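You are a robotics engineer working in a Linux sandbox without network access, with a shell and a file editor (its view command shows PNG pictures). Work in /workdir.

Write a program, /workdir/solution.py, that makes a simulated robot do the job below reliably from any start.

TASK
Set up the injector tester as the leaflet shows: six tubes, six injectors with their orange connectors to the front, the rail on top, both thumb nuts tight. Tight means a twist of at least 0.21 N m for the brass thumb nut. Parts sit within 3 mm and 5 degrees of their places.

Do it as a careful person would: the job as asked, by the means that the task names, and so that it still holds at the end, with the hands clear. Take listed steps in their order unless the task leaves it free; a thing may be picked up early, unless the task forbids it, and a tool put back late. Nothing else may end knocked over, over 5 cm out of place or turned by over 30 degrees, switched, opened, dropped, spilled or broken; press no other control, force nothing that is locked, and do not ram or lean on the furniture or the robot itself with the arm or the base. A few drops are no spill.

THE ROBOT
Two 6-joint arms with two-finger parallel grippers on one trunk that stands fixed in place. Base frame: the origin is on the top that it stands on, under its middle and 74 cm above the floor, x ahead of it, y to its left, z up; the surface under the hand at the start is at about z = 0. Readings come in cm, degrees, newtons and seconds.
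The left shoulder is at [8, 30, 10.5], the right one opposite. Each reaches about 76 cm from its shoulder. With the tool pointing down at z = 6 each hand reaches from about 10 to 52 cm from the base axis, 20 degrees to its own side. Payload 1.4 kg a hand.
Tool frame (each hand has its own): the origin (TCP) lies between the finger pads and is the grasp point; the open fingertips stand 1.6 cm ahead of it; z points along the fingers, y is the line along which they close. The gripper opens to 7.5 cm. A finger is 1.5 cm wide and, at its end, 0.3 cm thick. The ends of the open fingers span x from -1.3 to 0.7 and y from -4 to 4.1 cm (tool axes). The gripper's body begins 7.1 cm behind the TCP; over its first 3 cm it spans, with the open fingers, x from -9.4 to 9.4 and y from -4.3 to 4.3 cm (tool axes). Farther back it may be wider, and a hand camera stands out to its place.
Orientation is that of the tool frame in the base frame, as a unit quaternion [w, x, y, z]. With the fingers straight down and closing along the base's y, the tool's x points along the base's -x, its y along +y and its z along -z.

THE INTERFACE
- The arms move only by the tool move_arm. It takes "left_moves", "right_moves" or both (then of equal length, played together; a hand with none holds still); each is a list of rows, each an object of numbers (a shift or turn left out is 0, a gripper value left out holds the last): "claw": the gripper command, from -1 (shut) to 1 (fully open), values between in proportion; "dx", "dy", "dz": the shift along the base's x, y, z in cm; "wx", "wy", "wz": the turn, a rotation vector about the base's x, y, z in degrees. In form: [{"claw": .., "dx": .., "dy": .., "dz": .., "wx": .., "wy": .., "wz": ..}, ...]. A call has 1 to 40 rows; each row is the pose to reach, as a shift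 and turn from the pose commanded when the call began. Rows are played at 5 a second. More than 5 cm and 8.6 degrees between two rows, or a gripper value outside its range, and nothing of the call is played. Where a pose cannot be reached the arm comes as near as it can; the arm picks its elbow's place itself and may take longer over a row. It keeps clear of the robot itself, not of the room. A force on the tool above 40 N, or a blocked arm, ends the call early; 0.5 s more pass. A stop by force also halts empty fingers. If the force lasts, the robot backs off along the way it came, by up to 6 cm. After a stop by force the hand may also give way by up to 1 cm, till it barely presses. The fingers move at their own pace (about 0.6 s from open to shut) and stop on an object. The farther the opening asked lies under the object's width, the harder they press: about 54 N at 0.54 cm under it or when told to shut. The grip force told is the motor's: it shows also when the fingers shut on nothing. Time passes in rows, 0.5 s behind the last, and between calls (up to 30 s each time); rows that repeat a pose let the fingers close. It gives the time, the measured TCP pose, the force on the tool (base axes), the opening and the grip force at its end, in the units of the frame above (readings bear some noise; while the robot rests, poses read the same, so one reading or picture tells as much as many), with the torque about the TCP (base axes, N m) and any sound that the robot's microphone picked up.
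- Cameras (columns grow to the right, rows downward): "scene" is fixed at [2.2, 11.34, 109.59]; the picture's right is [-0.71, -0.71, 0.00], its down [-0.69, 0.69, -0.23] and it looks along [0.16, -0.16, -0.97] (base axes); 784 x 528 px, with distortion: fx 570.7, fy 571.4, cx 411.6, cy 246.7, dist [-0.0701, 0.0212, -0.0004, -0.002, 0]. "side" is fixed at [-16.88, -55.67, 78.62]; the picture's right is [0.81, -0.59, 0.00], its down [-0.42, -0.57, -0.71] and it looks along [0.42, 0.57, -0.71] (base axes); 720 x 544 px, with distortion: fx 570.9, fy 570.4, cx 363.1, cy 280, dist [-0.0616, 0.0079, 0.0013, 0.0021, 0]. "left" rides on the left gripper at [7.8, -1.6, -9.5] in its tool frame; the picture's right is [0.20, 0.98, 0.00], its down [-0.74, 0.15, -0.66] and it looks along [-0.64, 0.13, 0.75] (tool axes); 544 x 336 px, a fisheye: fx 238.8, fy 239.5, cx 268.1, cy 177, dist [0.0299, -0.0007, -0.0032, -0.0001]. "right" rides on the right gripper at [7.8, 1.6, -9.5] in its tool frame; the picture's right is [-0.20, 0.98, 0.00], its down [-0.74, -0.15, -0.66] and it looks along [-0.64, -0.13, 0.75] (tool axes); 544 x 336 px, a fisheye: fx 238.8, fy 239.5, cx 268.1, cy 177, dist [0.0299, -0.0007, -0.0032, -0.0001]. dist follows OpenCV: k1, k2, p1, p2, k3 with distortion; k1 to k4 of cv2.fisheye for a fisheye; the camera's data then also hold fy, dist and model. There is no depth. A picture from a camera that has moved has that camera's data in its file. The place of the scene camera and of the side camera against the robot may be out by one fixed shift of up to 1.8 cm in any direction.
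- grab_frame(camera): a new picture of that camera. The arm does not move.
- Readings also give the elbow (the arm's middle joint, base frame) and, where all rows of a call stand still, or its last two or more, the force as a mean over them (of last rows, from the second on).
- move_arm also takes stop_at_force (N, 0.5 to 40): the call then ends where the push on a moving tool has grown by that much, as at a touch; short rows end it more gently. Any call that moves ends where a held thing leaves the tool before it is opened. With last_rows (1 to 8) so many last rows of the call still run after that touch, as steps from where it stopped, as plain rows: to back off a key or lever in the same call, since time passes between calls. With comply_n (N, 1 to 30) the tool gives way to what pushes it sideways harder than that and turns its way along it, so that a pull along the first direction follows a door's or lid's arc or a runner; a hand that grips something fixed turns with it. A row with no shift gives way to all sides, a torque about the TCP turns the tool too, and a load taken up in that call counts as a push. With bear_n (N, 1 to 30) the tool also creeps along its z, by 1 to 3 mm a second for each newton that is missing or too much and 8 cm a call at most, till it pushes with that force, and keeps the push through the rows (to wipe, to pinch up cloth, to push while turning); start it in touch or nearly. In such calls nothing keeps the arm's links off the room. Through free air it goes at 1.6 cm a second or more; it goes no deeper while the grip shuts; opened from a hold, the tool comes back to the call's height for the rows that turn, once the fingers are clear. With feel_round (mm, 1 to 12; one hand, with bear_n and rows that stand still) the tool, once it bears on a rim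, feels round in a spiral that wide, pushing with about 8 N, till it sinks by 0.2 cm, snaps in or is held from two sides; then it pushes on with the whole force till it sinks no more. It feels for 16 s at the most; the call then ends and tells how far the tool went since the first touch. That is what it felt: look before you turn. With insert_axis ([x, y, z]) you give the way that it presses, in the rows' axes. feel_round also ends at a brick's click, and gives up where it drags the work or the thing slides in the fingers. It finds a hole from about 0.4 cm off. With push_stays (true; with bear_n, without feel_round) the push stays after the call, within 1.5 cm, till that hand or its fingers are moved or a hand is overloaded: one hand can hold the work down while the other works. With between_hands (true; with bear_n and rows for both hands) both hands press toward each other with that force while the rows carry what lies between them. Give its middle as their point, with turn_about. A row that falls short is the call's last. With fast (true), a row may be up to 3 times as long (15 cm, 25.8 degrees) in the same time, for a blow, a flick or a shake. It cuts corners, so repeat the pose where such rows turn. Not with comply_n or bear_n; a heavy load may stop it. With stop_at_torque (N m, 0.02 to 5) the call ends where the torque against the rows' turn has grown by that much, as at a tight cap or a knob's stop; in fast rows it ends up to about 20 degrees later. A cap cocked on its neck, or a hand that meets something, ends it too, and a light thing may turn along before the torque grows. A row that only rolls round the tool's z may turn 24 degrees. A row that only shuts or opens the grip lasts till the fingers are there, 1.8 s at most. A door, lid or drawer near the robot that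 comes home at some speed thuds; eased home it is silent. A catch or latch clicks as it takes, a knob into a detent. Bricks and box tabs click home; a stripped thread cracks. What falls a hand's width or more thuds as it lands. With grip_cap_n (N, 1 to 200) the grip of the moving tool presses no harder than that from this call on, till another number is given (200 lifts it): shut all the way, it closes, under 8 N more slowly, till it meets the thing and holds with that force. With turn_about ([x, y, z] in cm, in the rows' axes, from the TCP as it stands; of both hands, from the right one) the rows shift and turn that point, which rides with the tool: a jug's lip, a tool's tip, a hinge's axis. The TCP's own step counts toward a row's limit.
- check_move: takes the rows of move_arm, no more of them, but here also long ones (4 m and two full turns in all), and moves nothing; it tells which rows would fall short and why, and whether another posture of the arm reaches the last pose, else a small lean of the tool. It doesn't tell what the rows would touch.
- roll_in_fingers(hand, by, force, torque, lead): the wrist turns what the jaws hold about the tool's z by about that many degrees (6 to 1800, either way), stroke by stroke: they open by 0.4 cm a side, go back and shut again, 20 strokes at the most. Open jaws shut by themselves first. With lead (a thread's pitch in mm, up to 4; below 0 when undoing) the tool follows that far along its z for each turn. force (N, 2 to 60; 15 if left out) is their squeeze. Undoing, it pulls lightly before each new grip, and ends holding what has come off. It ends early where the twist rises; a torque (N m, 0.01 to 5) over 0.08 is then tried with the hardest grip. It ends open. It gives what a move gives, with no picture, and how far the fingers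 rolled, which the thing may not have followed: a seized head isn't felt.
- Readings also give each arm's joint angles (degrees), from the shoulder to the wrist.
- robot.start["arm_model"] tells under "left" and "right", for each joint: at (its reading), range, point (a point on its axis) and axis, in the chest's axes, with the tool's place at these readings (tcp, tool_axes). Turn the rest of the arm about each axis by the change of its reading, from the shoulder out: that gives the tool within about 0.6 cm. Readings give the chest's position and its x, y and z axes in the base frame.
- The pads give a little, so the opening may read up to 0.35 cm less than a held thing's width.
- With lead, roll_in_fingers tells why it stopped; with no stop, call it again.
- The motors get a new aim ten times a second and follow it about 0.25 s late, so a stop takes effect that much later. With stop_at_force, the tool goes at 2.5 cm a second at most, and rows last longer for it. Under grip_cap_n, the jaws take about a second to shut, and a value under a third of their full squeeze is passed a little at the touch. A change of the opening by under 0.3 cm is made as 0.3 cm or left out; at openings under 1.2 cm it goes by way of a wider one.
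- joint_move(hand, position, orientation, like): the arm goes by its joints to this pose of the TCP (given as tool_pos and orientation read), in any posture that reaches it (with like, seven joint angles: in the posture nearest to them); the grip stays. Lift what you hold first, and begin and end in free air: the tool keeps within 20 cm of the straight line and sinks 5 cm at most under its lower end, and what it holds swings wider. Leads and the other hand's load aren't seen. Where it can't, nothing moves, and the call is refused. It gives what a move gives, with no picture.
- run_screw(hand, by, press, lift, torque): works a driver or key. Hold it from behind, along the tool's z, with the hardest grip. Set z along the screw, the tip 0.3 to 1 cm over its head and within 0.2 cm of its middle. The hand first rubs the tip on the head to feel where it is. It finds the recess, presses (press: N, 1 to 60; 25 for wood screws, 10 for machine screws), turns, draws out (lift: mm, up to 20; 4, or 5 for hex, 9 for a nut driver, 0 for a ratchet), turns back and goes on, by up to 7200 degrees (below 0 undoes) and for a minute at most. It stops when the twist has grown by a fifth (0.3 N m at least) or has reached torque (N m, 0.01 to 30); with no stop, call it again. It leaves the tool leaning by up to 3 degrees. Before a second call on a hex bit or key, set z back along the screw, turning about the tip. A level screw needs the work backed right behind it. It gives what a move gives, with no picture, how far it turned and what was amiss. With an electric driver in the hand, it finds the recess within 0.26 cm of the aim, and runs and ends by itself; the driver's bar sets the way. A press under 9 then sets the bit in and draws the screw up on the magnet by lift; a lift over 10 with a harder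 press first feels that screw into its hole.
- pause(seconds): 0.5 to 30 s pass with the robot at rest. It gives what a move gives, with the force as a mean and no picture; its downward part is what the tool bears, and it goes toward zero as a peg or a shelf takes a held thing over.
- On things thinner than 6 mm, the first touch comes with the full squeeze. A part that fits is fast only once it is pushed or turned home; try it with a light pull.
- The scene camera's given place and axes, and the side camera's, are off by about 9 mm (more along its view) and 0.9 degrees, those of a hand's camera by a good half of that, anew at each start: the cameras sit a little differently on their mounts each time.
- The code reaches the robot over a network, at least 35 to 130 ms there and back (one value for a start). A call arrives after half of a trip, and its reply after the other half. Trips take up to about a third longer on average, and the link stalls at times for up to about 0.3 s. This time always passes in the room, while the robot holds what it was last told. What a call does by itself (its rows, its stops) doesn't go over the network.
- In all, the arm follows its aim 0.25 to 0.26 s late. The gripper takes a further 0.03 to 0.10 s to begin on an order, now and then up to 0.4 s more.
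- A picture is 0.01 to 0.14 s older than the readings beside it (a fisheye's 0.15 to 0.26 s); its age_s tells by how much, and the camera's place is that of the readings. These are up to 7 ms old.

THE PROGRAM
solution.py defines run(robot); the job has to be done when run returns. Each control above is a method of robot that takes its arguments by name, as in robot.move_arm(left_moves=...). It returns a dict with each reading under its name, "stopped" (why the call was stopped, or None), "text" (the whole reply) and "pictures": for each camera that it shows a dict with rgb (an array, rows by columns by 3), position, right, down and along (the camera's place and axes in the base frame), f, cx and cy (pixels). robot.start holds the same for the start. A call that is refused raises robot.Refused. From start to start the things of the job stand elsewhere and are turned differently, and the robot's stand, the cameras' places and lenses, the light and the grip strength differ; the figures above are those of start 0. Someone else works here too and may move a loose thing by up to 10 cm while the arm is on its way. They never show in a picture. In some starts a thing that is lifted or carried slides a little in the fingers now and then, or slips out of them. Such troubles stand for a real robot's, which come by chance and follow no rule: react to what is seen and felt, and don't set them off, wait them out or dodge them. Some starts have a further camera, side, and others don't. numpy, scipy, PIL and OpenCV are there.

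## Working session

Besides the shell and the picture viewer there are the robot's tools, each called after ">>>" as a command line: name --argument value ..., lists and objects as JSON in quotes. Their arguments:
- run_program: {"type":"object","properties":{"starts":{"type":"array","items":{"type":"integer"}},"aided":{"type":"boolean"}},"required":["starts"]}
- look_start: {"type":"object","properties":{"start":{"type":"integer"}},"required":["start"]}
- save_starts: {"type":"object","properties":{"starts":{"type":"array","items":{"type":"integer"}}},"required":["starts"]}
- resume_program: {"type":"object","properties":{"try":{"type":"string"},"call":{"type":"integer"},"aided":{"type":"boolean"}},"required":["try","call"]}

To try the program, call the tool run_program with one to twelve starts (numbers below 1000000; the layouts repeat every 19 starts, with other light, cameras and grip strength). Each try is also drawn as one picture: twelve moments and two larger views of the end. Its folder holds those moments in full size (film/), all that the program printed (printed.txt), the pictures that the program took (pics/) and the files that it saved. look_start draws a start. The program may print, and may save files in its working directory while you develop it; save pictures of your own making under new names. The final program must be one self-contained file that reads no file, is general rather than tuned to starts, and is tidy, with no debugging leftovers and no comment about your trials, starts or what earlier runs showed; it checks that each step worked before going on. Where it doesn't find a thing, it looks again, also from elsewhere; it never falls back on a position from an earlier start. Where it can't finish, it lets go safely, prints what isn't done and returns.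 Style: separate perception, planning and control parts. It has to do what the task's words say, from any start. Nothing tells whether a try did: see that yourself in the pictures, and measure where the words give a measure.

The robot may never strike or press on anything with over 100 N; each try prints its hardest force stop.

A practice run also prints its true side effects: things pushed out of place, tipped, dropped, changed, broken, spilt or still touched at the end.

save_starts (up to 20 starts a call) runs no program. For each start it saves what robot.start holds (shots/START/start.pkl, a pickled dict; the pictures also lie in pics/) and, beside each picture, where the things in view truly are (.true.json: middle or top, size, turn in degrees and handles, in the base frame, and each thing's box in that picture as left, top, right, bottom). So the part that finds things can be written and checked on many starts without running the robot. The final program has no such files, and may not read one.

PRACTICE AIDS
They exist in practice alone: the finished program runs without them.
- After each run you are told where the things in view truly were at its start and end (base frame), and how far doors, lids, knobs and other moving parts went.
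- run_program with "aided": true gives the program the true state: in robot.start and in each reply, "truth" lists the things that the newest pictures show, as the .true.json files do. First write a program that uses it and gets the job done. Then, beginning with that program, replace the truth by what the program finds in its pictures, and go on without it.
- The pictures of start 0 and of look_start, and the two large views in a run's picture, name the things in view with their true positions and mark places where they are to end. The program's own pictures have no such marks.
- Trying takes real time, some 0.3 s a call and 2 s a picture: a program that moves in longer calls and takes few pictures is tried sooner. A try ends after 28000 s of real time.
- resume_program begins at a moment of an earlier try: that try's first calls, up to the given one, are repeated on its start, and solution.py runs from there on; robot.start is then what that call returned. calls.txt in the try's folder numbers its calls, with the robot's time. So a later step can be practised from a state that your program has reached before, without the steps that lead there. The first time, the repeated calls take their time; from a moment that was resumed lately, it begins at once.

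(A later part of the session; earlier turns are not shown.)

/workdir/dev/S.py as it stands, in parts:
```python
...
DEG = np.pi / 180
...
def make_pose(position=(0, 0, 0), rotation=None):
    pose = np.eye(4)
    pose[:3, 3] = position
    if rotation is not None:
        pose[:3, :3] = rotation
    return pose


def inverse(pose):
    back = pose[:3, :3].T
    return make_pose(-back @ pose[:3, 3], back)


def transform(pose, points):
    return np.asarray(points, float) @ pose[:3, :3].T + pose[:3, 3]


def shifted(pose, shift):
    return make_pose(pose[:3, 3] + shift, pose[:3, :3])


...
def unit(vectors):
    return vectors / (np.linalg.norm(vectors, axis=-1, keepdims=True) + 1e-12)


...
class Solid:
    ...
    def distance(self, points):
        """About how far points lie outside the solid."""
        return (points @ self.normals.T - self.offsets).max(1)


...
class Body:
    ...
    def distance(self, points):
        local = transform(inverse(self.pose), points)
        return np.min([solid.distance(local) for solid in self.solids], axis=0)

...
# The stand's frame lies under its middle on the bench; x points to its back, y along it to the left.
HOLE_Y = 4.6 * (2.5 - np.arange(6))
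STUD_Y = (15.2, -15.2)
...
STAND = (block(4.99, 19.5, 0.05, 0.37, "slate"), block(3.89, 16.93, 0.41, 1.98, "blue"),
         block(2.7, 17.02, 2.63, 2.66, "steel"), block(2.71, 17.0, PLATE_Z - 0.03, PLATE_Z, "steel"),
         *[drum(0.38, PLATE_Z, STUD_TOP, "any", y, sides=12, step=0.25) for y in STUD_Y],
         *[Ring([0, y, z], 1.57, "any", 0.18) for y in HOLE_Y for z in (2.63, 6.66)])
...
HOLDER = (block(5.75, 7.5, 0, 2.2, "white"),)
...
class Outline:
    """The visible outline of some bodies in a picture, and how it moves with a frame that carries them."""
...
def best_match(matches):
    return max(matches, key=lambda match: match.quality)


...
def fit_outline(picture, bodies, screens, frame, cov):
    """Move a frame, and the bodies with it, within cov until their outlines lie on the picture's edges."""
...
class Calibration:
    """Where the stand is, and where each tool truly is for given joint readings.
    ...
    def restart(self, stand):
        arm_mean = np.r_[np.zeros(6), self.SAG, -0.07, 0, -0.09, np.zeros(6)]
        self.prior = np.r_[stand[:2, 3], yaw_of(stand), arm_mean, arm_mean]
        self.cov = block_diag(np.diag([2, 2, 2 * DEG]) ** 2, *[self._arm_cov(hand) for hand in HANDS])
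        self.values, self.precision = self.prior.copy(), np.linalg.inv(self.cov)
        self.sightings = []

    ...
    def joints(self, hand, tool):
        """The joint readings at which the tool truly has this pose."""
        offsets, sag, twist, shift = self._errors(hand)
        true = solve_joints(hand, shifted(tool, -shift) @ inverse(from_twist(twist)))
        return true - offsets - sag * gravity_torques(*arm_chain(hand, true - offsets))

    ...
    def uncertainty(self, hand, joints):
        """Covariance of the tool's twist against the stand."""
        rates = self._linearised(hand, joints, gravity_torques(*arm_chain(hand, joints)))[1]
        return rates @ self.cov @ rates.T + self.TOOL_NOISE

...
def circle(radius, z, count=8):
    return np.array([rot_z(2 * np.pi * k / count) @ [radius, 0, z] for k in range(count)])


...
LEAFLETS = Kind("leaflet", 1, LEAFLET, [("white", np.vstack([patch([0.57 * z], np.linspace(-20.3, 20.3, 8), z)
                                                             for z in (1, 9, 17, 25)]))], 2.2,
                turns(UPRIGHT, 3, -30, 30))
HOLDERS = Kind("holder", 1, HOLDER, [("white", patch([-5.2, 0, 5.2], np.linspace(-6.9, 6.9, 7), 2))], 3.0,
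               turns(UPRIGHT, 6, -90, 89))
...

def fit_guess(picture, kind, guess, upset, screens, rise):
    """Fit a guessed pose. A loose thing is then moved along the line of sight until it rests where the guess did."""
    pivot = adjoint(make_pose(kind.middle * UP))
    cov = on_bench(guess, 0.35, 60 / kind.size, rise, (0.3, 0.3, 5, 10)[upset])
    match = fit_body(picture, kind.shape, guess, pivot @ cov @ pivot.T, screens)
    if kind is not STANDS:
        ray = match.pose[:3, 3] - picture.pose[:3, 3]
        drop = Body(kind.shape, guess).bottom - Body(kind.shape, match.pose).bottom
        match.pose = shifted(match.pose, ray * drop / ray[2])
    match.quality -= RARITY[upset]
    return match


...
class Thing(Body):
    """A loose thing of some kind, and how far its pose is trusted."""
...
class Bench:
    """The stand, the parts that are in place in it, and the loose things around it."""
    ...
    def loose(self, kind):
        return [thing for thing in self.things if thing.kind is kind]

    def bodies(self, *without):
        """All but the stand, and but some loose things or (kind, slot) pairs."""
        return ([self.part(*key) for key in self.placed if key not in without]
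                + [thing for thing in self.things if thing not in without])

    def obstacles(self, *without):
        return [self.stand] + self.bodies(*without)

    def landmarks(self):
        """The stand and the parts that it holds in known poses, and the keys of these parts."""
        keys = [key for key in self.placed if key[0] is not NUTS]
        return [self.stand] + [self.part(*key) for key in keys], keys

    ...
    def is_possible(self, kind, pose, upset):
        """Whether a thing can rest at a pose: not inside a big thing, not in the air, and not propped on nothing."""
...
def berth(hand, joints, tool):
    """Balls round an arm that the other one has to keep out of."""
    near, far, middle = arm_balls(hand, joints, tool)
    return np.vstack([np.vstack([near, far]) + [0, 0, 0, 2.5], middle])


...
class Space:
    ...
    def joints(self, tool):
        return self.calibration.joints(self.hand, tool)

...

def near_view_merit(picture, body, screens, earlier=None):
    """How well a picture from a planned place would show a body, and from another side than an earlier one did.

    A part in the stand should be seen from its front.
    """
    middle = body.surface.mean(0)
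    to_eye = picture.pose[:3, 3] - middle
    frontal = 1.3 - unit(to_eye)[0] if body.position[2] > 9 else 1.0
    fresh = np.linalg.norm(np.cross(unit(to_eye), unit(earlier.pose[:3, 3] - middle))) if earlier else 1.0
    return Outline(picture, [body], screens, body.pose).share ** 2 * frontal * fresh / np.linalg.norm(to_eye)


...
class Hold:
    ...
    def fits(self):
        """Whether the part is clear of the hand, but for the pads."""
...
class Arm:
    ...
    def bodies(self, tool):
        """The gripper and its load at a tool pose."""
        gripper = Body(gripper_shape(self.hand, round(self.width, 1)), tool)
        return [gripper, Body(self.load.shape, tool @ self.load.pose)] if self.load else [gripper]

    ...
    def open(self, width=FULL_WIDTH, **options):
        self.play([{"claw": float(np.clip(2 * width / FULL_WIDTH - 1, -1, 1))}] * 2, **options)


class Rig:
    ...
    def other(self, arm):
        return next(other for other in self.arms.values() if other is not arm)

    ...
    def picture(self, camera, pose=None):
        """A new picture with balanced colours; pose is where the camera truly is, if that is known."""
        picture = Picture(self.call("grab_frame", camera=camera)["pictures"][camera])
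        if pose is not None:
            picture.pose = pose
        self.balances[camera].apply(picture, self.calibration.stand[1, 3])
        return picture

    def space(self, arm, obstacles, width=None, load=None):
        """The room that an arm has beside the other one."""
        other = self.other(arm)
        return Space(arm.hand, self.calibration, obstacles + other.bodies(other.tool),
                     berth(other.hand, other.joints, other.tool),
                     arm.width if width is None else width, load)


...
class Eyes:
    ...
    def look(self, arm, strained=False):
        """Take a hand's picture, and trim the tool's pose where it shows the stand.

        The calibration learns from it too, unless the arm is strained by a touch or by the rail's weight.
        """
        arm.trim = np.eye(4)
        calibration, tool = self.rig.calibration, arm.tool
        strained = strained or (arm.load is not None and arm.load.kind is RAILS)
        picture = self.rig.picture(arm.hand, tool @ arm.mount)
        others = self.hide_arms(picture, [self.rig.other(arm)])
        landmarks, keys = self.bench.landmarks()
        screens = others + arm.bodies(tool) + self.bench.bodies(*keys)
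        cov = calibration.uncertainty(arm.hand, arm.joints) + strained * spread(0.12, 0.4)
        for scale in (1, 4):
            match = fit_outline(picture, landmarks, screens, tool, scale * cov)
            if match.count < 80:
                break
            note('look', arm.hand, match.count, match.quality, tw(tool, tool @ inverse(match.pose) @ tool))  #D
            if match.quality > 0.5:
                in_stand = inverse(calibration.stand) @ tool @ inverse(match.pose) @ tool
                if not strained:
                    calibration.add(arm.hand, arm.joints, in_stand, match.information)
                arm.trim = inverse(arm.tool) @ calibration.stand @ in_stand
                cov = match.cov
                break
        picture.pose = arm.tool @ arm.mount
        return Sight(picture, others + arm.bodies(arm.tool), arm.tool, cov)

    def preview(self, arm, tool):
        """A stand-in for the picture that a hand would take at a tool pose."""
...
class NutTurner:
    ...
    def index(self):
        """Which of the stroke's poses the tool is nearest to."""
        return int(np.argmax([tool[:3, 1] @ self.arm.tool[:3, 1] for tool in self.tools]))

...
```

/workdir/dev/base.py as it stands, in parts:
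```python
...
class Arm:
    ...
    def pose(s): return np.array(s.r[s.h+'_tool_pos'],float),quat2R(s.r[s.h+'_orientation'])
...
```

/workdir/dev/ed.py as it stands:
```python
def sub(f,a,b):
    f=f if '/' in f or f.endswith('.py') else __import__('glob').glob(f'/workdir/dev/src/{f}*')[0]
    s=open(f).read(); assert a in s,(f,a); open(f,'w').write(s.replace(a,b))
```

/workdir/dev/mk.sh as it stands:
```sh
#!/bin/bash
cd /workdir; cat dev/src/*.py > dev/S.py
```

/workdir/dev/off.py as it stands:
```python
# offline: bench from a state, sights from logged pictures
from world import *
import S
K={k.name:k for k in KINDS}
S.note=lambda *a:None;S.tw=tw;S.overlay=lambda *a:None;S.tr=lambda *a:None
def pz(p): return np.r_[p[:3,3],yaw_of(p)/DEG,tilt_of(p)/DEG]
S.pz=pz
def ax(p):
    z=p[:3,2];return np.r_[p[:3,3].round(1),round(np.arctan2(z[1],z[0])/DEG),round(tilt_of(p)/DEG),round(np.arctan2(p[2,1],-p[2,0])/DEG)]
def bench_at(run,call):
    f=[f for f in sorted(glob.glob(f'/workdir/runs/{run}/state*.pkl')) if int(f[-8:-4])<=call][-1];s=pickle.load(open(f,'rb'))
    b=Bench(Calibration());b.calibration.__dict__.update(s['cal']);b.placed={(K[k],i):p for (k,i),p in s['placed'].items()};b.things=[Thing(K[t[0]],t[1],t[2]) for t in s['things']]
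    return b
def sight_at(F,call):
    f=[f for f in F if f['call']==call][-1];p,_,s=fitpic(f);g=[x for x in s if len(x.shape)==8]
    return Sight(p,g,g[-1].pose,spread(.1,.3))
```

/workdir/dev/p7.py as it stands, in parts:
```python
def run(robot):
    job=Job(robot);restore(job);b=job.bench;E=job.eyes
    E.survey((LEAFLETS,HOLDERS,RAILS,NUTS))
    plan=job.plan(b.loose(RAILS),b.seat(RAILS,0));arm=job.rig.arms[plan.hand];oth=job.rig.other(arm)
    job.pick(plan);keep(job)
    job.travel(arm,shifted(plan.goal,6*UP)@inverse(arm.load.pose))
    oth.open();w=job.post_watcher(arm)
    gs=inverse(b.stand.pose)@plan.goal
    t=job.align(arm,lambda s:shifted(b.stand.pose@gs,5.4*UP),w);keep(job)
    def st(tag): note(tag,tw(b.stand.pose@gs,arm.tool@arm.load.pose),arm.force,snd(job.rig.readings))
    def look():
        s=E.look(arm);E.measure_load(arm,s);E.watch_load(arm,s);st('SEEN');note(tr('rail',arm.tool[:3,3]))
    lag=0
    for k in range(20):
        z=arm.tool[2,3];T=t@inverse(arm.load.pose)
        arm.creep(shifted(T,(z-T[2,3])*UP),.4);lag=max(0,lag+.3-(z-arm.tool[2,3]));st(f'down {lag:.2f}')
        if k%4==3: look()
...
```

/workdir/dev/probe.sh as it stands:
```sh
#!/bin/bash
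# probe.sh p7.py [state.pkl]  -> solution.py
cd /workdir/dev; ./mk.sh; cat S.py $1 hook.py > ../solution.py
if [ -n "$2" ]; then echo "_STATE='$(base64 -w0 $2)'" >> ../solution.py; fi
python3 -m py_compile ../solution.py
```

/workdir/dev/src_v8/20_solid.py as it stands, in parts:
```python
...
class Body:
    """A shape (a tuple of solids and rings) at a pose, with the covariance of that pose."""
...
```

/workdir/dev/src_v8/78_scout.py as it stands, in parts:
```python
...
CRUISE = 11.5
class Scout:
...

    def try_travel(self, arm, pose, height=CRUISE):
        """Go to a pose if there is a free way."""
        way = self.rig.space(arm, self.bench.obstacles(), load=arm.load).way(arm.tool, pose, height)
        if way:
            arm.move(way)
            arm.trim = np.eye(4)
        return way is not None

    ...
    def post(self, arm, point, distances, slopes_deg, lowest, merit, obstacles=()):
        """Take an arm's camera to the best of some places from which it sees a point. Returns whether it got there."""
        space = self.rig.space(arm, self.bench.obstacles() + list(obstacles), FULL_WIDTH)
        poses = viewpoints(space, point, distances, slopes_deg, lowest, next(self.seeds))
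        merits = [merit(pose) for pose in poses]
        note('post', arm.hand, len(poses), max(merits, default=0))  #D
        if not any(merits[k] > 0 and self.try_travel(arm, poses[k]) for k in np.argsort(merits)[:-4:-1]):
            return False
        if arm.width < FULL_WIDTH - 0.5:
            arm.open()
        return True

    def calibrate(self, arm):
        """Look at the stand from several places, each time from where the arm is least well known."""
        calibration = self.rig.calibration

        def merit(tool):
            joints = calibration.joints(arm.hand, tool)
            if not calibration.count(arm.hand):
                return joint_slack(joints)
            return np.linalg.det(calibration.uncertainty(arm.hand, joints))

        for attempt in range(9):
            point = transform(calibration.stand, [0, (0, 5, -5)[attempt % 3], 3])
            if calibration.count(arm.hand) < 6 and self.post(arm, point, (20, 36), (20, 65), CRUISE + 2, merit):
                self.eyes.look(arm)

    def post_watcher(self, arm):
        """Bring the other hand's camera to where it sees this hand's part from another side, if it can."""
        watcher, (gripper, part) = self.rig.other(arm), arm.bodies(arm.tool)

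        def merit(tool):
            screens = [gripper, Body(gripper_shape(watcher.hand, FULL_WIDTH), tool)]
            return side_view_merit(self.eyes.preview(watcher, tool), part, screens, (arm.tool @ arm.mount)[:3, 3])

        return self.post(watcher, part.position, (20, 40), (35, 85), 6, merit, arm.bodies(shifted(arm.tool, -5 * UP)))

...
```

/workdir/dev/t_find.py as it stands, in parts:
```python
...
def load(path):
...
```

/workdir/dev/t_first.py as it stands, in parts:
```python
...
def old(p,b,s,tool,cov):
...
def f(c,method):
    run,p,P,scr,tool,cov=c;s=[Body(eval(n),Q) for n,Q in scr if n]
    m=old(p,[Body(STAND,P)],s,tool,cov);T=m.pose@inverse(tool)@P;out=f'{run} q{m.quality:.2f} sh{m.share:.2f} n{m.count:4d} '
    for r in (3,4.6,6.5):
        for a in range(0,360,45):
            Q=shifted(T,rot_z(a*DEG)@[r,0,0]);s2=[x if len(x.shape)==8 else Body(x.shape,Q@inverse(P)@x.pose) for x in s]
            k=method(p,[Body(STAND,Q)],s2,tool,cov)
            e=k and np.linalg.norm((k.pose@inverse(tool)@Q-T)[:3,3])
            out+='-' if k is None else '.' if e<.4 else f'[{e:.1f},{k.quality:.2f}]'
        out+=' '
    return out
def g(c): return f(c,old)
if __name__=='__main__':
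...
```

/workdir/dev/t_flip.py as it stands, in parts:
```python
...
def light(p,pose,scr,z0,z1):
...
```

```bash
cd /workdir/dev; python3 - <<'E'
from ed import sub
sub('26','HOLE_Y = 4.6 * (2.5 - np.arange(6))','HOLE_PITCH = 4.6\nHOLE_Y = HOLE_PITCH * (2.5 - np.arange(6))')
sub('55','''def fit_guess(picture, kind''','''def fit_from_afar(picture, landmarks, screens, frame, cov):
    """Like fit_outline, for a stand that may be far off. Its holes look alike, so it is also tried one hole along."""
    match = fit_outline(picture, landmarks, screens, frame, cov)
    for _ in range(2):
        carries = [match.pose @ inverse(frame) @ make_pose(step * landmarks[0].pose[:3, 1])
                   for step in (0, -HOLE_PITCH, HOLE_PITCH)]
        match = best_match(fit_outline(picture, [Body(body.shape, carry @ body.pose) for body in landmarks], screens,
                                       carry @ frame, 0.2 * cov) for carry in carries)
    return match


def fit_guess(picture, kind''')
sub('75','''        for scale in (1, 4):
            match = fit_outline(picture, landmarks, screens, tool, scale * cov)
''','''        fit = fit_outline if calibration.count(arm.hand) else fit_from_afar
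        for scale in (1, 4):
            match = fit(picture, landmarks, screens, tool, scale * cov)
''')
sub('62','''def near_view_merit(''','''def broadside_merit(picture, stand, screens):
    """How well a picture from a planned place would show the whole stand from its long side."""
    across = np.linalg.norm(np.cross(unit(picture.pose[:3, 3] - stand.position), stand.pose[:3, 1]))
    return Outline(picture, [stand], screens, stand.pose).share ** 2 * across


def near_view_merit(''')
sub('78','''    def try_travel(self, arm, pose, height=CRUISE):
        """Go to a pose if there is a free way."""
        way = self.rig.space(arm, self.bench.obstacles(), load=arm.load).way(arm.tool, pose, height)
''','''    def try_travel(self, arm, pose, height=CRUISE, obstacles=()):
        """Go to a pose if there is a free way among the things and some further obstacles."""
        way = self.rig.space(arm, self.bench.obstacles() + list(obstacles), load=arm.load).way(arm.tool, pose, height)
''')
sub('78','''        if not any(merits[k] > 0 and self.try_travel(arm, poses[k]) for k in np.argsort(merits)[:-4:-1]):
''','''        if not any(merits[k] > 0 and self.try_travel(arm, poses[k], obstacles=obstacles)
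                   for k in np.argsort(merits)[:-4:-1]):
''')
s=open('src/78_scout.py').read()
i,j=s.index('    def calibrate('),s.index('    def post_watcher(')
s=s[:i]+'''    def calibrate(self, arm):
        """Look at the stand from its long side, and then from the places where the arm is least well known.

        The loose things move with the stand's estimate. An arm that has not seen it gives them all a wide berth.
        """
        calibration = self.rig.calibration

        def merit(tool):
            if not calibration.count(arm.hand):
                return broadside_merit(self.eyes.preview(arm, tool), self.bench.stand, arm.bodies(tool))
            return np.linalg.det(calibration.uncertainty(arm.hand, calibration.joints(arm.hand, tool)))

        for attempt in range(10):
            stand, count = calibration.stand, calibration.count(arm.hand)
            point = transform(stand, [0, (0, 5, -5)[attempt % 3], 3])
            blurred = [] if count else [Body(body.shape, shifted(body.pose, step)) for body in self.bench.obstacles()
                                        for step in circle(4 / (1 + attempt), 0, 6)]
            if count < 6 and self.post(arm, point, (20, 36), (20, 65), CRUISE + 2, merit, blurred):
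                self.eyes.look(arm)
                for thing in self.bench.things:
                    thing.pose = calibration.stand @ inverse(stand) @ thing.pose

'''+s[j:]
open('src/78_scout.py','w').write(s)
sub('t_first.py','def g(c): return f(c,old)','''def new(p,b,s,tool,cov):
    for scale in (1,4):
        m=fit_from_afar(p,b,s,tool,scale*cov)
        if m.count<80: return None
        if m.quality>.5: return m
def g(c): return f(c,new)''')
sub('t_first.py','m=old(p,[Body(STAND,P)]','m=method(p,[Body(STAND,P)]')
E
./mk.sh; grep -n "class Body" -A42 src/20_solid.py; time python3 t_first.py
```

```text
138:class Body:
139-    """A shape (a tuple of solids and rings) at a pose, with the covariance of that pose."""
140-
141-    def __init__(self, shape, pose, cov=None):
142-        self.shape, self.pose, self.cov = shape, pose, cov
143-
144-    @property
145-    def position(self):
146-        return self.pose[:3, 3]
147-
148-    @property
149-    def solids(self):
150-        return [piece for piece in self.shape if isinstance(piece, Solid)]
151-
152-    @property
153-    def surface(self):
154-        return transform(self.pose, surface_points(self.shape))
155-
156-    @property
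157-    def bottom(self):
158-        return min(transform(self.pose, solid.corners)[:, 2].min() for solid in self.solids)
159-
160-    def distance(self, points):
161-        local = transform(inverse(self.pose), points)
162-        return np.min([solid.distance(local) for solid in self.solids], axis=0)
163-
164-    def hides(self, eye, points, margin=0.1):
165-        back = inverse(self.pose)
166-        eye, points = transform(back, eye), transform(back, points)
167-        return np.any([solid.hides(eye, points, margin) for solid in self.solids], axis=0)
168-
169-
Still running in the background as job /tmp/bash_jobs.1000/35dd80666d9b (pid 17149).
```

```bash
cd /workdir/dev; grep "start" /tmp/bash_jobs.1000/35dd80666d9b/stdout; cat /tmp/bash_jobs.1000/35dd80666d9b/stderr
```

```text
start100 q0.91 sh0.98 n1027 ........ ........ ........ 
start101 q0.92 sh0.82 n 757 ........ ........ -....... 
start102 q0.79 sh0.89 n 991 ........ ........ ........ 
start103 q0.93 sh0.90 n 822 ........ ........ ........ 
start104 q0.78 sh0.83 n 934 ........ ........ ........ 
start105 q0.83 sh0.97 n1082 ........ ........ ........ 
start106 q0.81 sh0.93 n1029 ........ ........ ........ 
start107 q0.87 sh0.94 n1053 ........ ........ ........ 
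start108 q0.89 sh0.73 n 559 ........ ........ ........ 
start109 q0.90 sh0.88 n 721 ........ ........ ........ 
start112 q0.91 sh0.69 n 557 ........ ........ ........ 
start113 q0.92 sh0.91 n 860 ........ ........ ........ 
_start58 q0.76 sh0.90 n 999 ........ ........ ........ 
_start59 q0.91 sh0.96 n 884 ........ ........ ........ 
_start60 q0.82 sh0.95 n1049 ........ ........ ........ 
_start61 q0.77 sh1.00 n1111 ........ ........ ........ 
_start62 q0.96 sh0.95 n 877 ........ ........ ........ 
_start63 q0.86 sh0.92 n1021 ........ ........ ........ 
_start66 q0.84 sh0.83 n 882 ........ ........ ........ 
_start69 q0.80 sh0.91 n1008 ........ ........ ........ 
_start70 q0.86 sh0.67 n 500 ........ ........ .......[9.1,0.92] 
_start71 q0.91 sh0.67 n 552 ........ ........ ......[9.2,0.96]. 
_start73 q0.78 sh0.96 n1073 ........ ........ ........ 
_start75 q0.84 sh0.97 n1027 ........ ........ ........ 

real	9m42.058s
user	16m24.870s
sys	1m35.713s
```

```bash
cd /workdir/dev; cat > p20.py <<'E'


def setup(job):
    job.steps = job.steps[:1]
E
./probe.sh p20.py
```

```text
(no output)
```

>>> run_program --starts '[1070,1139,1059,1016]' --aided true

```text
start 1070: the program ran to its end; ended at 976 s after 174 calls; force stops 0; side effects: none; picture: runs/037_start1070/film.png
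truly, at the start (base frame, cm): measuring tube middle [24.1, 28.8, 5.0], turned -90.0 degrees; fuel injector middle [24.2, -22.0, 4.0], turned -88.0 degrees; measuring tube middle [21.6, 34.0, 5.0], turned -72.0 degrees; fuel injector middle [24.3, -27.0, 4.0], turned -88.0 degrees; measuring tube middle [28.9, 46.6, 5.0], turned -107.0 degrees; fuel injector middle [24.5, -32.0, 4.0], turned -88.0 degrees; measuring tube middle [40.0, 30.4, 5.0], turned -121.0 degrees; fuel injector middle [30.7, -21.8, 4.0], turned -88.0 degrees; measuring tube middle [47.5, 38.3, 5.0], turned -171.0 degrees; fuel injector middle [30.8, -26.8, 4.0], turned -88.0 degrees; measuring tube middle [34.1, 36.6, 5.0], turned -79.0 degrees; fuel injector middle [31.0, -31.8, 4.0], turned -88.0 degrees; red fuel rail middle [44.7, 9.0, 2.1], turned -98.0 degrees; brass thumb nut middle [47.2, 29.9, 1.0], turned 85.0 degrees; brass thumb nut middle [40.5, -20.9, 1.0], turned -77.0 degrees; injector holder middle [28.1, -26.9, 1.1], turned -88.0 degrees
truly, at the end (base frame, cm): measuring tube middle [24.1, 28.8, 5.0], turned -90.0 degrees; fuel injector middle [24.2, -22.0, 4.0], turned -88.0 degrees; measuring tube middle [21.6, 34.0, 5.0], turned -72.0 degrees; fuel injector middle [24.3, -27.0, 4.0], turned -88.0 degrees; measuring tube middle [28.9, 46.6, 5.0], turned -107.0 degrees; fuel injector middle [24.5, -32.0, 4.0], turned -88.0 degrees; measuring tube middle [40.0, 30.4, 5.0], turned -121.0 degrees; fuel injector middle [30.7, -21.8, 4.0], turned -88.0 degrees; measuring tube middle [47.5, 38.3, 5.0], turned -171.0 degrees; fuel injector middle [30.8, -26.8, 4.0], turned -88.0 degrees; measuring tube middle [34.1, 36.6, 5.0], turned -79.0 degrees; fuel injector middle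 [31.0, -31.8, 4.0], turned -88.0 degrees; red fuel rail middle [44.7, 9.0, 2.1], turned -98.0 degrees; brass thumb nut middle [47.2, 29.9, 1.0], turned 85.0 degrees; brass thumb nut middle [40.5, -20.9, 1.0], turned -77.0 degrees
Not done: tube, 6 of 6 not in place.
Not done: injector, 6 of 6 not in place.
Not done: rail, 1 of 1 not in place.
Not done: thumb nut, 2 of 2 not in place.
All steps are carried out.
 [174] calls 174 real 1026.36 in calls 616.49

start 1139: the program ran to its end; ended at 189 s after 47 calls; force stops 0; side effects: none; picture: runs/037_start1139/film.png
truly, at the start (base frame, cm): measuring tube middle [18.6, 53.1, 5.0], turned -67.0 degrees; fuel injector middle [22.3, 0.3, 4.0], turned -114.0 degrees; measuring tube middle [23.7, 61.6, 5.0], turned -77.0 degrees; fuel injector middle [20.3, -4.3, 4.0], turned -114.0 degrees; measuring tube middle [13.1, 58.8, 5.0], turned -99.0 degrees; fuel injector middle [18.3, -8.9, 4.0], turned -114.0 degrees; measuring tube middle [28.4, 55.2, 5.0], turned 85.0 degrees; fuel injector middle [28.2, -2.3, 4.0], turned -114.0 degrees; measuring tube middle [38.6, 56.6, 5.0], turned -15.0 degrees; fuel injector middle [26.2, -6.9, 4.0], turned -114.0 degrees; measuring tube middle [30.3, 72.6, 5.0], turned -86.0 degrees; fuel injector middle [24.2, -11.5, 4.0], turned -114.0 degrees; red fuel rail middle [40.0, 28.3, 2.1], turned -72.0 degrees; brass thumb nut middle [43.6, 48.7, 1.0], turned -57.0 degrees; brass thumb nut middle [39.6, 6.1, 1.0], turned -114.0 degrees; leaflet middle [58.9, 18.2, 13.3], turned -88.0 degrees
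truly, at the end (base frame, cm): measuring tube middle [18.6, 53.1, 5.0], turned -67.0 degrees; fuel injector middle [22.3, 0.3, 4.0], turned -114.0 degrees; measuring tube middle [23.7, 61.6, 5.0], turned -77.0 degrees; fuel injector middle [20.3, -4.3, 4.0], turned -114.0 degrees; measuring tube middle [13.1, 58.8, 5.0], turned -99.0 degrees; fuel injector middle [18.3, -8.9, 4.0], turned -114.0 degrees; measuring tube middle [28.4, 55.2, 5.0], turned 85.0 degrees; fuel injector middle [28.2, -2.3, 4.0], turned -114.0 degrees; measuring tube middle [38.6, 56.6, 5.0], turned -15.0 degrees; fuel injector middle [26.2, -6.9, 4.0], turned -114.0 degrees; measuring tube middle [30.3, 72.6, 5.0], turned -86.0 degrees; fuel injector middle [24.2, -11.5, 4.0], turned -114.0 degrees; red fuel rail middle [40.0, 28.3, 2.1], turned -72.0 degrees; brass thumb nut middle [43.6, 48.7, 1.0], turned -57.0 degrees; brass thumb nut middle [39.6, 6.1, 1.0], turned -114.0 degrees
Not done: tube, 6 of 6 not in place.
Not done: injector, 6 of 6 not in place.
Not done: rail, 1 of 1 not in place.
Not done: thumb nut, 2 of 2 not in place.
All steps are carried out.
 [47] calls 47 real 150.57 in calls 114.25

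start 1059: the program ran to its end; ended at 347 s after 76 calls; force stops 0; side effects: none; picture: runs/037_start1059/film.png
truly, at the start (base frame, cm): measuring tube middle [21.8, -1.3, 5.0], turned -67.0 degrees; fuel injector middle [24.6, -53.5, 4.0], turned -106.0 degrees; measuring tube middle [29.1, 2.1, 5.0], turned -91.0 degrees; fuel injector middle [23.2, -58.3, 4.0], turned -106.0 degrees; measuring tube middle [26.6, 14.4, 5.0], turned 61.0 degrees; fuel injector middle [21.9, -63.1, 4.0], turned -106.0 degrees; measuring tube middle [43.6, 2.5, 5.0], turned -68.0 degrees; fuel injector middle [30.9, -55.3, 4.0], turned -106.0 degrees; measuring tube middle [37.7, 3.1, 5.0], turned -168.0 degrees; fuel injector middle [29.5, -60.1, 4.0], turned -106.0 degrees; measuring tube middle [35.2, 15.8, 5.0], turned -83.0 degrees; fuel injector middle [28.1, -64.9, 4.0], turned -106.0 degrees; red fuel rail middle [43.4, -20.8, 2.1], turned -99.0 degrees; brass thumb nut middle [51.8, 2.7, 1.0], turned -114.0 degrees; brass thumb nut middle [43.9, -52.7, 1.0], turned -113.0 degrees; leaflet middle [62.6, -28.9, 13.3], turned -85.0 degrees
truly, at the end (base frame, cm): measuring tube middle [21.8, -1.3, 5.0], turned -67.0 degrees; fuel injector middle [24.6, -53.5, 4.0], turned -106.0 degrees; measuring tube middle [29.1, 2.1, 5.0], turned -91.0 degrees; fuel injector middle [23.2, -58.3, 4.0], turned -106.0 degrees; measuring tube middle [26.6, 14.4, 5.0], turned 61.0 degrees; fuel injector middle [21.9, -63.1, 4.0], turned -106.0 degrees; measuring tube middle [43.6, 2.5, 5.0], turned -68.0 degrees; fuel injector middle [30.9, -55.3, 4.0], turned -106.0 degrees; measuring tube middle [37.7, 3.1, 5.0], turned -168.0 degrees; fuel injector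 middle [29.5, -60.1, 4.0], turned -106.0 degrees; measuring tube middle [35.2, 15.8, 5.0], turned -83.0 degrees; fuel injector middle [28.1, -64.9, 4.0], turned -106.0 degrees; red fuel rail middle [43.4, -20.8, 2.1], turned -99.0 degrees; brass thumb nut middle [51.8, 2.7, 1.0], turned -114.0 degrees; brass thumb nut middle [43.9, -52.7, 1.0], turned -113.0 degrees; injector holder middle [26.9, -59.4, 1.1], turned -106.0 degrees
Not done: tube, 6 of 6 not in place.
Not done: injector, 6 of 6 not in place.
Not done: rail, 1 of 1 not in place.
Not done: thumb nut, 2 of 2 not in place.
All steps are carried out.
 [76] calls 76 real 309.09 in calls 200.52

start 1016: the program ran to its end; ended at 169 s after 43 calls; force stops 0; side effects: none; picture: runs/037_start1016/film.png
truly, at the start (base frame, cm): measuring tube middle [23.6, 47.7, 5.0], turned 67.0 degrees; fuel injector middle [19.7, -4.9, 4.0], turned -93.0 degrees; measuring tube middle [17.3, 57.4, 5.0], turned -103.0 degrees; fuel injector middle [19.4, -9.9, 4.0], turned -93.0 degrees; measuring tube middle [25.4, 57.7, 5.0], turned -148.0 degrees; fuel injector middle [19.1, -14.9, 4.0], turned -93.0 degrees; measuring tube middle [33.1, 49.9, 5.0], turned -101.0 degrees; fuel injector middle [26.2, -5.3, 4.0], turned -93.0 degrees; measuring tube middle [42.9, 56.5, 5.0], turned -1.0 degrees; fuel injector middle [25.9, -10.3, 4.0], turned -93.0 degrees; measuring tube middle [37.1, 65.2, 5.0], turned -85.0 degrees; fuel injector middle [25.6, -15.2, 4.0], turned -93.0 degrees; red fuel rail middle [46.8, 20.9, 2.1], turned -108.0 degrees; brass thumb nut middle [42.2, 51.4, 1.0], turned -125.0 degrees; brass thumb nut middle [40.2, -2.5, 1.0], turned -78.0 degrees; injector holder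 middle [23.2, -10.1, 1.1], turned -93.0 degrees
truly, at the end (base frame, cm): measuring tube middle [23.6, 47.7, 5.0], turned 67.0 degrees; fuel injector middle [19.7, -4.9, 4.0], turned -93.0 degrees; measuring tube middle [17.3, 57.4, 5.0], turned -103.0 degrees; fuel injector middle [19.4, -9.9, 4.0], turned -93.0 degrees; measuring tube middle [25.4, 57.7, 5.0], turned -148.0 degrees; fuel injector middle [19.1, -14.9, 4.0], turned -93.0 degrees; measuring tube middle [33.1, 49.9, 5.0], turned -101.0 degrees; fuel injector middle [26.2, -5.3, 4.0], turned -93.0 degrees; measuring tube middle [42.9, 56.5, 5.0], turned -1.0 degrees; fuel injector middle [25.9, -10.3, 4.0], turned -93.0 degrees; measuring tube middle [37.1, 65.2, 5.0], turned -85.0 degrees; fuel injector middle [25.6, -15.2, 4.0], turned -93.0 degrees; red fuel rail middle [46.8, 20.9, 2.1], turned -108.0 degrees; brass thumb nut middle [42.2, 51.4, 1.0], turned -125.0 degrees; brass thumb nut middle [40.2, -2.5, 1.0], turned -78.0 degrees
Not done: tube, 6 of 6 not in place.
Not done: injector, 6 of 6 not in place.
Not done: rail, 1 of 1 not in place.
Not done: thumb nut, 2 of 2 not in place.
All steps are carried out.
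 [43] calls 43 real 134.28 in calls 103.42
```

```bash
cd /workdir; cp dev/final_v8.py solution.py; grep -v "post\|  see" runs/037_start1070/notes.txt | cut -c1-330 | head -24; echo; grep -v "post\|  see" runs/037_start1059/notes.txt | grep -v look | cut -c1-330 | head -9; for s in 1059 1139 1016; do grep " look" runs/037_start$s/notes.txt | head -12 | awk '{printf "%s %s %s; ", substr($3,1,1),$4,$5}'; echo; done
```

```text
[1] mount 0.92 [ 0.52 -0.18  0.16 -0.09  0.33  0.08]
[4] mount 0.94 [-0.36 -0.24 -0.23 -0.29 -0.16 -0.64]
[8] survey [('lea', 0, 62, 25, 0), ('hol', 0, 66, 10, 0), ('tub', 0, 29, 39, 0), ('tub', 0, 39, 48, 0), ('tub', 0, 26, 45, 0), ('tub', 0, 34, 59, 0), ('tub', 0, 45, 41, 0), ('tub', 0, 53, 50, 0), ('thu', 0, 53, 41, 0)]
[13] look right 1009 0.31 [ 8.29  4.89 -9.4   2.46 -3.5  -3.8 ]
[13] look right 885 0.89 [-6.34  8.98  4.39  4.62 -3.49  0.86]
[15] look right 515 0.79 [-0.49  0.3   0.16 -2.02 -0.16  1.49]
[17] look right 651 0.67 [-0.07 -0.1   0.04  0.39 -0.18 -0.06]
[20] look right 1005 0.94 [ 0.14  0.1   0.22 -0.    0.17 -0.01]
[22] look right 723 0.90 [ 0.04  0.05 -0.07 -0.1  -0.49 -0.07]
[24] look right 941 0.88 [-0.05  0.01  0.09  0.14 -0.22  0.14]
[30] look left 829 0.91 [-1.05  1.64  0.69  0.59  0.78  2.17]
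[33] look left 813 0.85 [ 0.11  0.52 -0.31 -0.24 -0.57 -0.48]
[35] look left 417 0.77 [ 0.05 -0.15  0.03 -0.02  0.29 -0.1 ]
[37] look left 1036 0.84 [0.06 0.1  0.06 0.09 0.25 0.15]
[39] look left 892 0.87 [-0.13  0.05  0.18  0.03 -0.2  -0.03]
[41] look left 581 0.90 [ 0.04 -0.04 -0.    0.05 -0.33 -0.09]
[44] survey [('lea', 0, 59, 20, 0), ('hol', 0, 64, 0, 0), ('tub', 0, 24, 29, 0), ('tub', 0, 21, 34, 0), ('tub', 0, 34, 38, 0), ('tub', 0, 28, 49, 0), ('tub', 0, 48, 42, 0), ('tub', 0, 40, 32, 0), ('thu', 0, 48, 32, 0)]
[48] look left 521 0.87 [ 0.04 -0.03  0.07 -0.2   0.35 -0.18]
[48] around [31.59  5.43  0.  ] [('thu', 1, 47.9, 32.0, 0.0, 4.0, 0.0), ('rai', 0, 44.7, 9.3, 0.0, -7.8, 0.2)]
[52] look left 526 0.77 [-0.16  0.   -0.11  0.14 -0.02 -0.18]
[52] examine rail [0.94 0.95 0.94 0.95] [0, 0, 0, 0] [44.81  9.41 -0.2  -8.36  0.17] ([44.7, 9.0, 2.1], -98.0, 0, [0.0, 4.1])
[54] look left 443 0.71 [ 0.01 -0.01 -0.   -0.02  0.32 -0.18]
[54] around [31.59  5.43  0.  ] [('thu', 1, 47.9, 32.0, 0.0, 4.0, 0.0)]
[55] survey [('lea', 1, 59, 20, 0), ('hol', 1, 64, 0, 0), ('tub', 1, 24, 29, 0), ('tub', 1, 21, 34, 0), ('tub', 1, 34, 38, 0), ('tub', 1, 28, 49, 0), ('tub', 1, 48, 42, 0), ('tub', 1, 40, 32, 0), ('thu', 1, 48, 32, 0), ('rai', 2, 45, 9, 0)]

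[1] mount 0.89 [ 0.37  0.08  0.04 -0.06 -0.02 -0.35]
[4] mount 0.90 [ 0.09  0.1  -0.02 -0.11  0.25  0.29]
[8] survey [('lea', 0, 54, -28, 0), ('hol', 0, 28, -57, 0), ('rai', 0, 44, -19, 0), ('tub', 0, 27, 17, 0), ('tub', 0, 38, 5, 0), ('tub', 0, 30, 4, 0), ('tub', 0, 44, 5, 0), ('tub', 0, 36, 18, 0), ('tub', 0, 23, 1, 0), ('inj', 0, 24, -61, 0), ('inj', 0, 30, -63, 0), ('inj', 0, 31, -58, 0), ('inj', 0, 25, -57, 0), ('inj', 0, 33, -
[44] survey [('lea', 0, 53, -30, 1), ('hol', 0, 27, -59, 0), ('rai', 0, 43, -21, 0), ('tub', 0, 29, 2, 0), ('tub', 0, 38, 3, 0), ('tub', 0, 35, 16, 0), ('tub', 0, 26, 15, 0), ('tub', 0, 43, 3, 0), ('tub', 0, 22, -1, 0), ('inj', 0, 29, -65, 0), ('inj', 0, 30, -60, 0), ('inj', 0, 24, -59, 0), ('inj', 0, 25, -54, 0), ('inj', 0, 32,
[48] examine injector [0.94 0.94 0.94 0.95 0.94 0.94 0.94] [0, 0, 0, 0, 0, 0, 0] [ 28.52 -65.27   0.6  -17.14   0.1 ] ([28.1, -64.9, 4.0], -106.0, 0, [0.6, 7.4])
[53] examine injector [0.89 0.89 0.45 0.89 0.9  0.9 ] [0, 0, 1, 0, 0, 0] [ 30.02 -60.43   0.6  -14.46   0.03] ([29.5, -60.1, 4.0], -106.0, 0, [0.6, 7.4])
[58] examine injector [0.95 0.96 0.96 0.94 0.96 0.96] [0, 0, 0, 0, 0, 0] [ 23.92 -58.47   0.6  -15.64   0.03] ([23.2, -58.3, 4.0], -106.0, 0, [0.6, 7.4])
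[62] examine injector [0.97 0.97 0.97 0.97 0.97 0.97 0.74 0.65 0.97] [0, 0, 0, 0, 0, 0, 6, 6, 0] [ 25.2  -53.54   0.6   -6.48   0.03] ([24.6, -53.5, 4.0], -106.0, 0, [0.6, 7.4])
[66] examine injector [0.97 0.97 0.54 0.96 0.97 0.97 0.96 0.91 0.97] [0, 0, 6, 0, 0, 0, 0, 2, 0] [ 31.47 -55.57   0.63 -15.59   0.06] ([30.9, -55.3, 4.0], -106.0, 0, [0.6, 7.4])
r 785 0.90; r 808 0.92; r 577 0.88; r 693 0.91; r 480 0.95; r 759 0.95; l 899 0.93; l 750 0.81; l 985 0.91; l 536 0.88; l 798 0.82; l 772 0.93; 
r 808 0.89; r 565 0.88; r 824 0.81; r 757 0.81; r 378 0.67; r 1024 0.94; l 818 0.93; l 826 0.91; l 1058 0.81; l 543 0.83; l 430 0.87; l 927 0.79; 
r 1067 0.80; r 537 0.80; r 780 0.77; r 759 0.87; r 995 0.75; r 767 0.66; l 800 0.90; l 640 0.88; l 1031 0.87; l 552 0.92; l 389 0.88; l 473 0.89; 
```

```bash
cd /workdir/runs/037_start1070; for f in pics/*scene.json; do echo $f $(cut -c1-150 $f); done | head -4; python3 -c "
import cv2,numpy as np
a=cv2.imread('pics/000_scene.png');b=cv2.imread('o0008_survey.jpg')
cv2.imwrite('/workdir/v/a.png',np.hstack([cv2.resize(a,(650,438),interpolation=cv2.INTER_AREA),cv2.resize(b,(650,438),interpolation=cv2.INTER_AREA)]))"; tail -3 notes.txt | cut -c1-400; grep survey notes.txt | tail -1
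```

```text
pics/000_scene.json {"position": [-52.3, -98.48, 113.49], "right": [0.7646, -0.6445, 0.0], "down": [-0.3923, -0.4654, -0.7935], "along": [0.5114, 0.6067, -0.6086], "f": 6
pics/009_scene.json {"position": [-52.3, -98.48, 113.49], "right": [0.7646, -0.6445, 0.0], "down": [-0.3923, -0.4654, -0.7935], "along": [0.5114, 0.6067, -0.6086], "f": 6
pics/010_scene.json {"position": [-52.3, -98.48, 113.49], "right": [0.7646, -0.6445, 0.0], "down": [-0.3923, -0.4654, -0.7935], "along": [0.5114, 0.6067, -0.6086], "f": 6
pics/061_scene.json {"position": [-52.3, -98.48, 113.49], "right": [0.7646, -0.6445, 0.0], "down": [-0.3923, -0.4654, -0.7935], "along": [0.5114, 0.6067, -0.6086], "f": 6
[172]   see injector 0 0.73 157 1.00 [-0.1   0.    0.03  0.05  0.   -0.35]
[172] examine injector [0.73 0.73 0.72 0.72 0.74 0.73 0.72] [0, 0, 0, 0, 0, 0, 0] [ 24.55 -21.46   0.6    2.5    0.05] ([24.2, -22.0, 4.0], -88.0, 0, [0.6, 7.4])
[174] calls 174 real 1026.36 in calls 616.49
[133] survey [('lea', 1, 59, 20, 0), ('hol', 1, 64, 0, 0), ('tub', 1, 24, 29, 0), ('tub', 1, 21, 34, 0), ('tub', 1, 34, 38, 0), ('tub', 1, 28, 49, 0), ('tub', 1, 48, 42, 0), ('tub', 1, 40, 32, 0), ('thu', 1, 48, 32, 0), ('rai', 2, 45, 9, 0), ('thu', 2, 40, -21, 0), ('inj', 2, 31, -31, 0), ('inj', 2, 25, -32, 0), ('inj', 0, 25, -26, 0), ('inj', 0, 31, -21, 0), ('inj', 2, 31, -26, 0), ('inj', 0, 27, -35, 0), ('inj', 0, 34, -34, 0), ('inj', 0, 27, -24, 0), ('inj', 0, 27, -30, 0), ('inj', 0, 34, -29, 0), ('inj', 0, 33, -24, 0)]
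```

View /workdir/v/a.png

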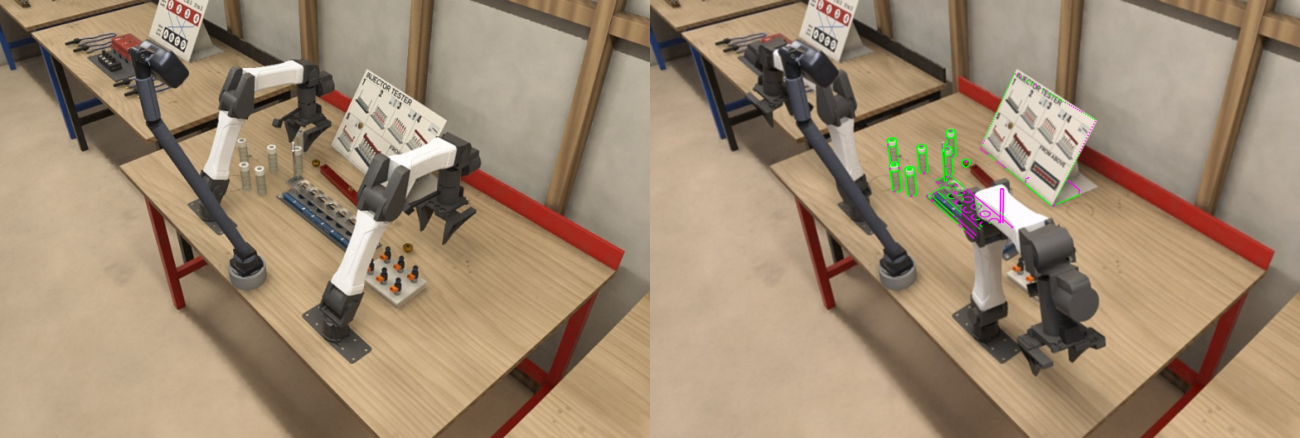

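```bash
cd /workdir/dev; python3 - <<'E'
from util import *
R=pickle.load(open('/tmp/light.pkl','rb'));T={}
for run in sorted(glob.glob('../runs/02[1-7]_*')+glob.glob('../runs/018_*')+glob.glob('../runs/020_*')):
    f=sorted(glob.glob(run+'/state*.pkl'))
    if len(f)>3: T.setdefault(int(run.split('start')[1])%19,[]).append(pickle.load(open(f[-1],'rb'))['cal']['values'][:2])
Z=[]
for L in sorted(T):
    t=np.median(T[L],0);rs=[r for r in R if r['n']%19==L];d=np.array([r['stand'][2][:2,3]-t for r in rs]);e=np.linalg.norm(d,axis=1)
    c=np.array(json.load(open(f'../shots/{L}/pics/000_scene.json'))['position']);ray=np.r_[t,0]-c;D=np.linalg.norm(ray);k=DEG*D*D/c[2]
    Z+=list(e/k);print(L,round(D),round(k,1),'rms',np.sqrt((e**2).mean()).round(1),'max',e.max().round(1),end=' | ')
print('\n',np.percentile(Z,[50,90,97,100]))
E
```

```text
0 114 2.1 rms 2.3 max 3.7 | 1 112 2.0 rms 2.0 max 4.3 | 2 113 2.0 rms 1.7 max 2.9 | 3 111 2.0 rms 2.1 max 3.2 | 4 107 1.9 rms 2.3 max 3.9 | 5 115 2.1 rms 2.7 max 4.2 | 6 109 1.9 rms 2.7 max 6.3 | 7 108 1.9 rms 1.8 max 2.4 | 8 111 2.0 rms 2.5 max 3.6 | 9 117 2.1 rms 2.1 max 2.7 | 10 111 2.0 rms 2.0 max 3.0 | 11 112 2.1 rms 1.6 max 2.8 | 12 110 1.9 rms 1.9 max 3.5 | 13 107 1.9 rms 2.1 max 2.8 | 14 115 2.1 rms 1.6 max 2.5 | 15 110 2.0 rms 1.9 max 3.2 | 16 109 2.0 rms 2.3 max 4.9 | 17 147 2.6 rms 1.9 max 3.2 | 18 122 2.1 rms 2.1 max 3.5 | 
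 [0.884 1.479 1.878 3.31 ]
```

```bash
cd /workdir/dev; cat > t_cam.py <<'E'
from util import *
R=pickle.load(open('/tmp/light.pkl','rb'));T={}
for run in sorted(glob.glob('../runs/02[1-7]_*')+glob.glob('../runs/018_*')+glob.glob('../runs/020_*')):
    f=sorted(glob.glob(run+'/state*.pkl'))
    if len(f)>3: T.setdefault(int(run.split('start')[1])%19,[]).append(pickle.load(open(f[-1],'rb'))['cal']['values'][:2])
Z=[]
for r in R:
    t=np.median(T[r['n']%19],0);d=r['stand'][2][:3,3]-np.r_[t,0]
    c=np.array(json.load(open(f"../shots/{r['n']}/pics/000_scene.json"))['position']);D=np.linalg.norm(np.r_[t,0]-c)
    Z.append((round(DEG*D*D/c[2],1),r['n'],c.round().tolist(),d.round(1).tolist(),round(r['stand'][0],2),len(r.get('things',[]))))
Z.sort(reverse=True);print(np.percentile([z[0] for z in Z],[0,50,80,90,95,100]))
for z in Z[:14]: print(*z)
print('ran:',[(s,c) for s,c in {(int(f.split('start')[1].split('/')[0]),tuple(np.round(json.load(open(f))['position']).astype(int).tolist())) for f in glob.glob('../runs/02*/pics/000_scene.json')} if np.hypot(c[0]-30,c[1])>70])
E
python3 t_cam.py
```

```text
[1.9 2.  2.6 2.7 2.7 4.7]
4.7 1070 [-52.0, -98.0, 113.0] [2.3, 5.9, 1.0] 0.74 9
2.8 1141 [-13.0, 36.0, 136.0] [0.2, -0.4, -0.3] 0.82 12
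2.8 1116 [-12.0, -13.0, 145.0] [-1.6, 0.7, -0.4] 0.81 17
2.8 1101 [-15.0, 55.0, 147.0] [2.5, 1.7, 0.7] 0.73 16
2.8 1082 [55.0, 2.0, 150.0] [-1.3, -0.8, -0.9] 0.69 16
2.8 1059 [-10.0, -22.0, 146.0] [1.1, 2.1, 0.7] 0.76 17
2.7 1138 [56.0, -40.0, 140.0] [0.7, 0.0, 0.3] 0.8 16
2.7 1134 [-20.0, -31.0, 135.0] [-2.0, 0.8, 0.3] 0.85 12
2.7 1128 [-1.0, 43.0, 135.0] [-1.7, 0.4, 0.5] 0.84 15
2.7 1127 [49.0, 51.0, 134.0] [-2.2, 0.9, 0.7] 0.71 15
2.7 1103 [-12.0, 17.0, 140.0] [1.9, 3.9, -0.2] 0.85 12
2.7 1100 [44.0, -42.0, 142.0] [0.0, 0.8, -0.8] 0.79 15
2.7 1086 [-5.0, -18.0, 139.0] [1.6, 2.8, -0.0] 0.82 12
2.7 1081 [49.0, -44.0, 141.0] [-0.5, -1.3, -0.9] 0.81 15
ran: [(51, (-37, -53, 69))]
```

```bash
cd /workdir/dev; python3 - <<'E'
from ed import sub
sub('57','''        if any(other.distance(transform(pose, kind.core)).min() < 0 for other in big):
''','''        core = transform(pose, kind.core)
        if any(other.distance(core).min() < 0 or other.distance(body.surface).min() < -2 for other in big):
''')
E
./mk.sh; python3 - <<'E'
from off import *
s=pickle.load(open('/workdir/runs/037_start1070/fits.pkl','rb'))[-1]
b=Bench(Calibration());P={n:p for n,p in s['screens'] if n in('LEAFLET','HOLDER','STAND')};b.calibration.restart(P['STAND']);b.things=[Thing(LEAFLETS,P['LEAFLET'])]
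print(pz(P['LEAFLET']),pz(P['HOLDER']),b.things[0].distance(Body(HOLDER,P['HOLDER']).surface).min(),b.is_possible(HOLDERS,P['HOLDER'],0))
worst=[]
for run in sorted(glob.glob('../runs/02[47]_*')):
    f=sorted(glob.glob(run+'/state*.pkl'))[1];b=bench_at(run.split('/')[-1],int(f[-8:-4]));big=[b.stand]+b.loose(LEAFLETS)+b.loose(HOLDERS)
    worst.append(min(o.distance(t.surface).min() for t in b.things for o in big if o is not t))
print(np.round(worst,1))
E
```

```text
[58.634 19.888  0.101 -6.052  0.286] [ 64.237   0.258   0.008 -91.529   0.06 ] -0.09163320488227228 True
[-0.6 -0.8 -0.6 -0.6 -0.6 -0.6 -0.6 -2.1 -0.6 -0.6 -0.6 -0.6 -0.6 -0.6 -0.6 -0.6 -0.6 -0.6 -0.6 -0.6 -0.6 -0.6 -0.6 -0.6]
```

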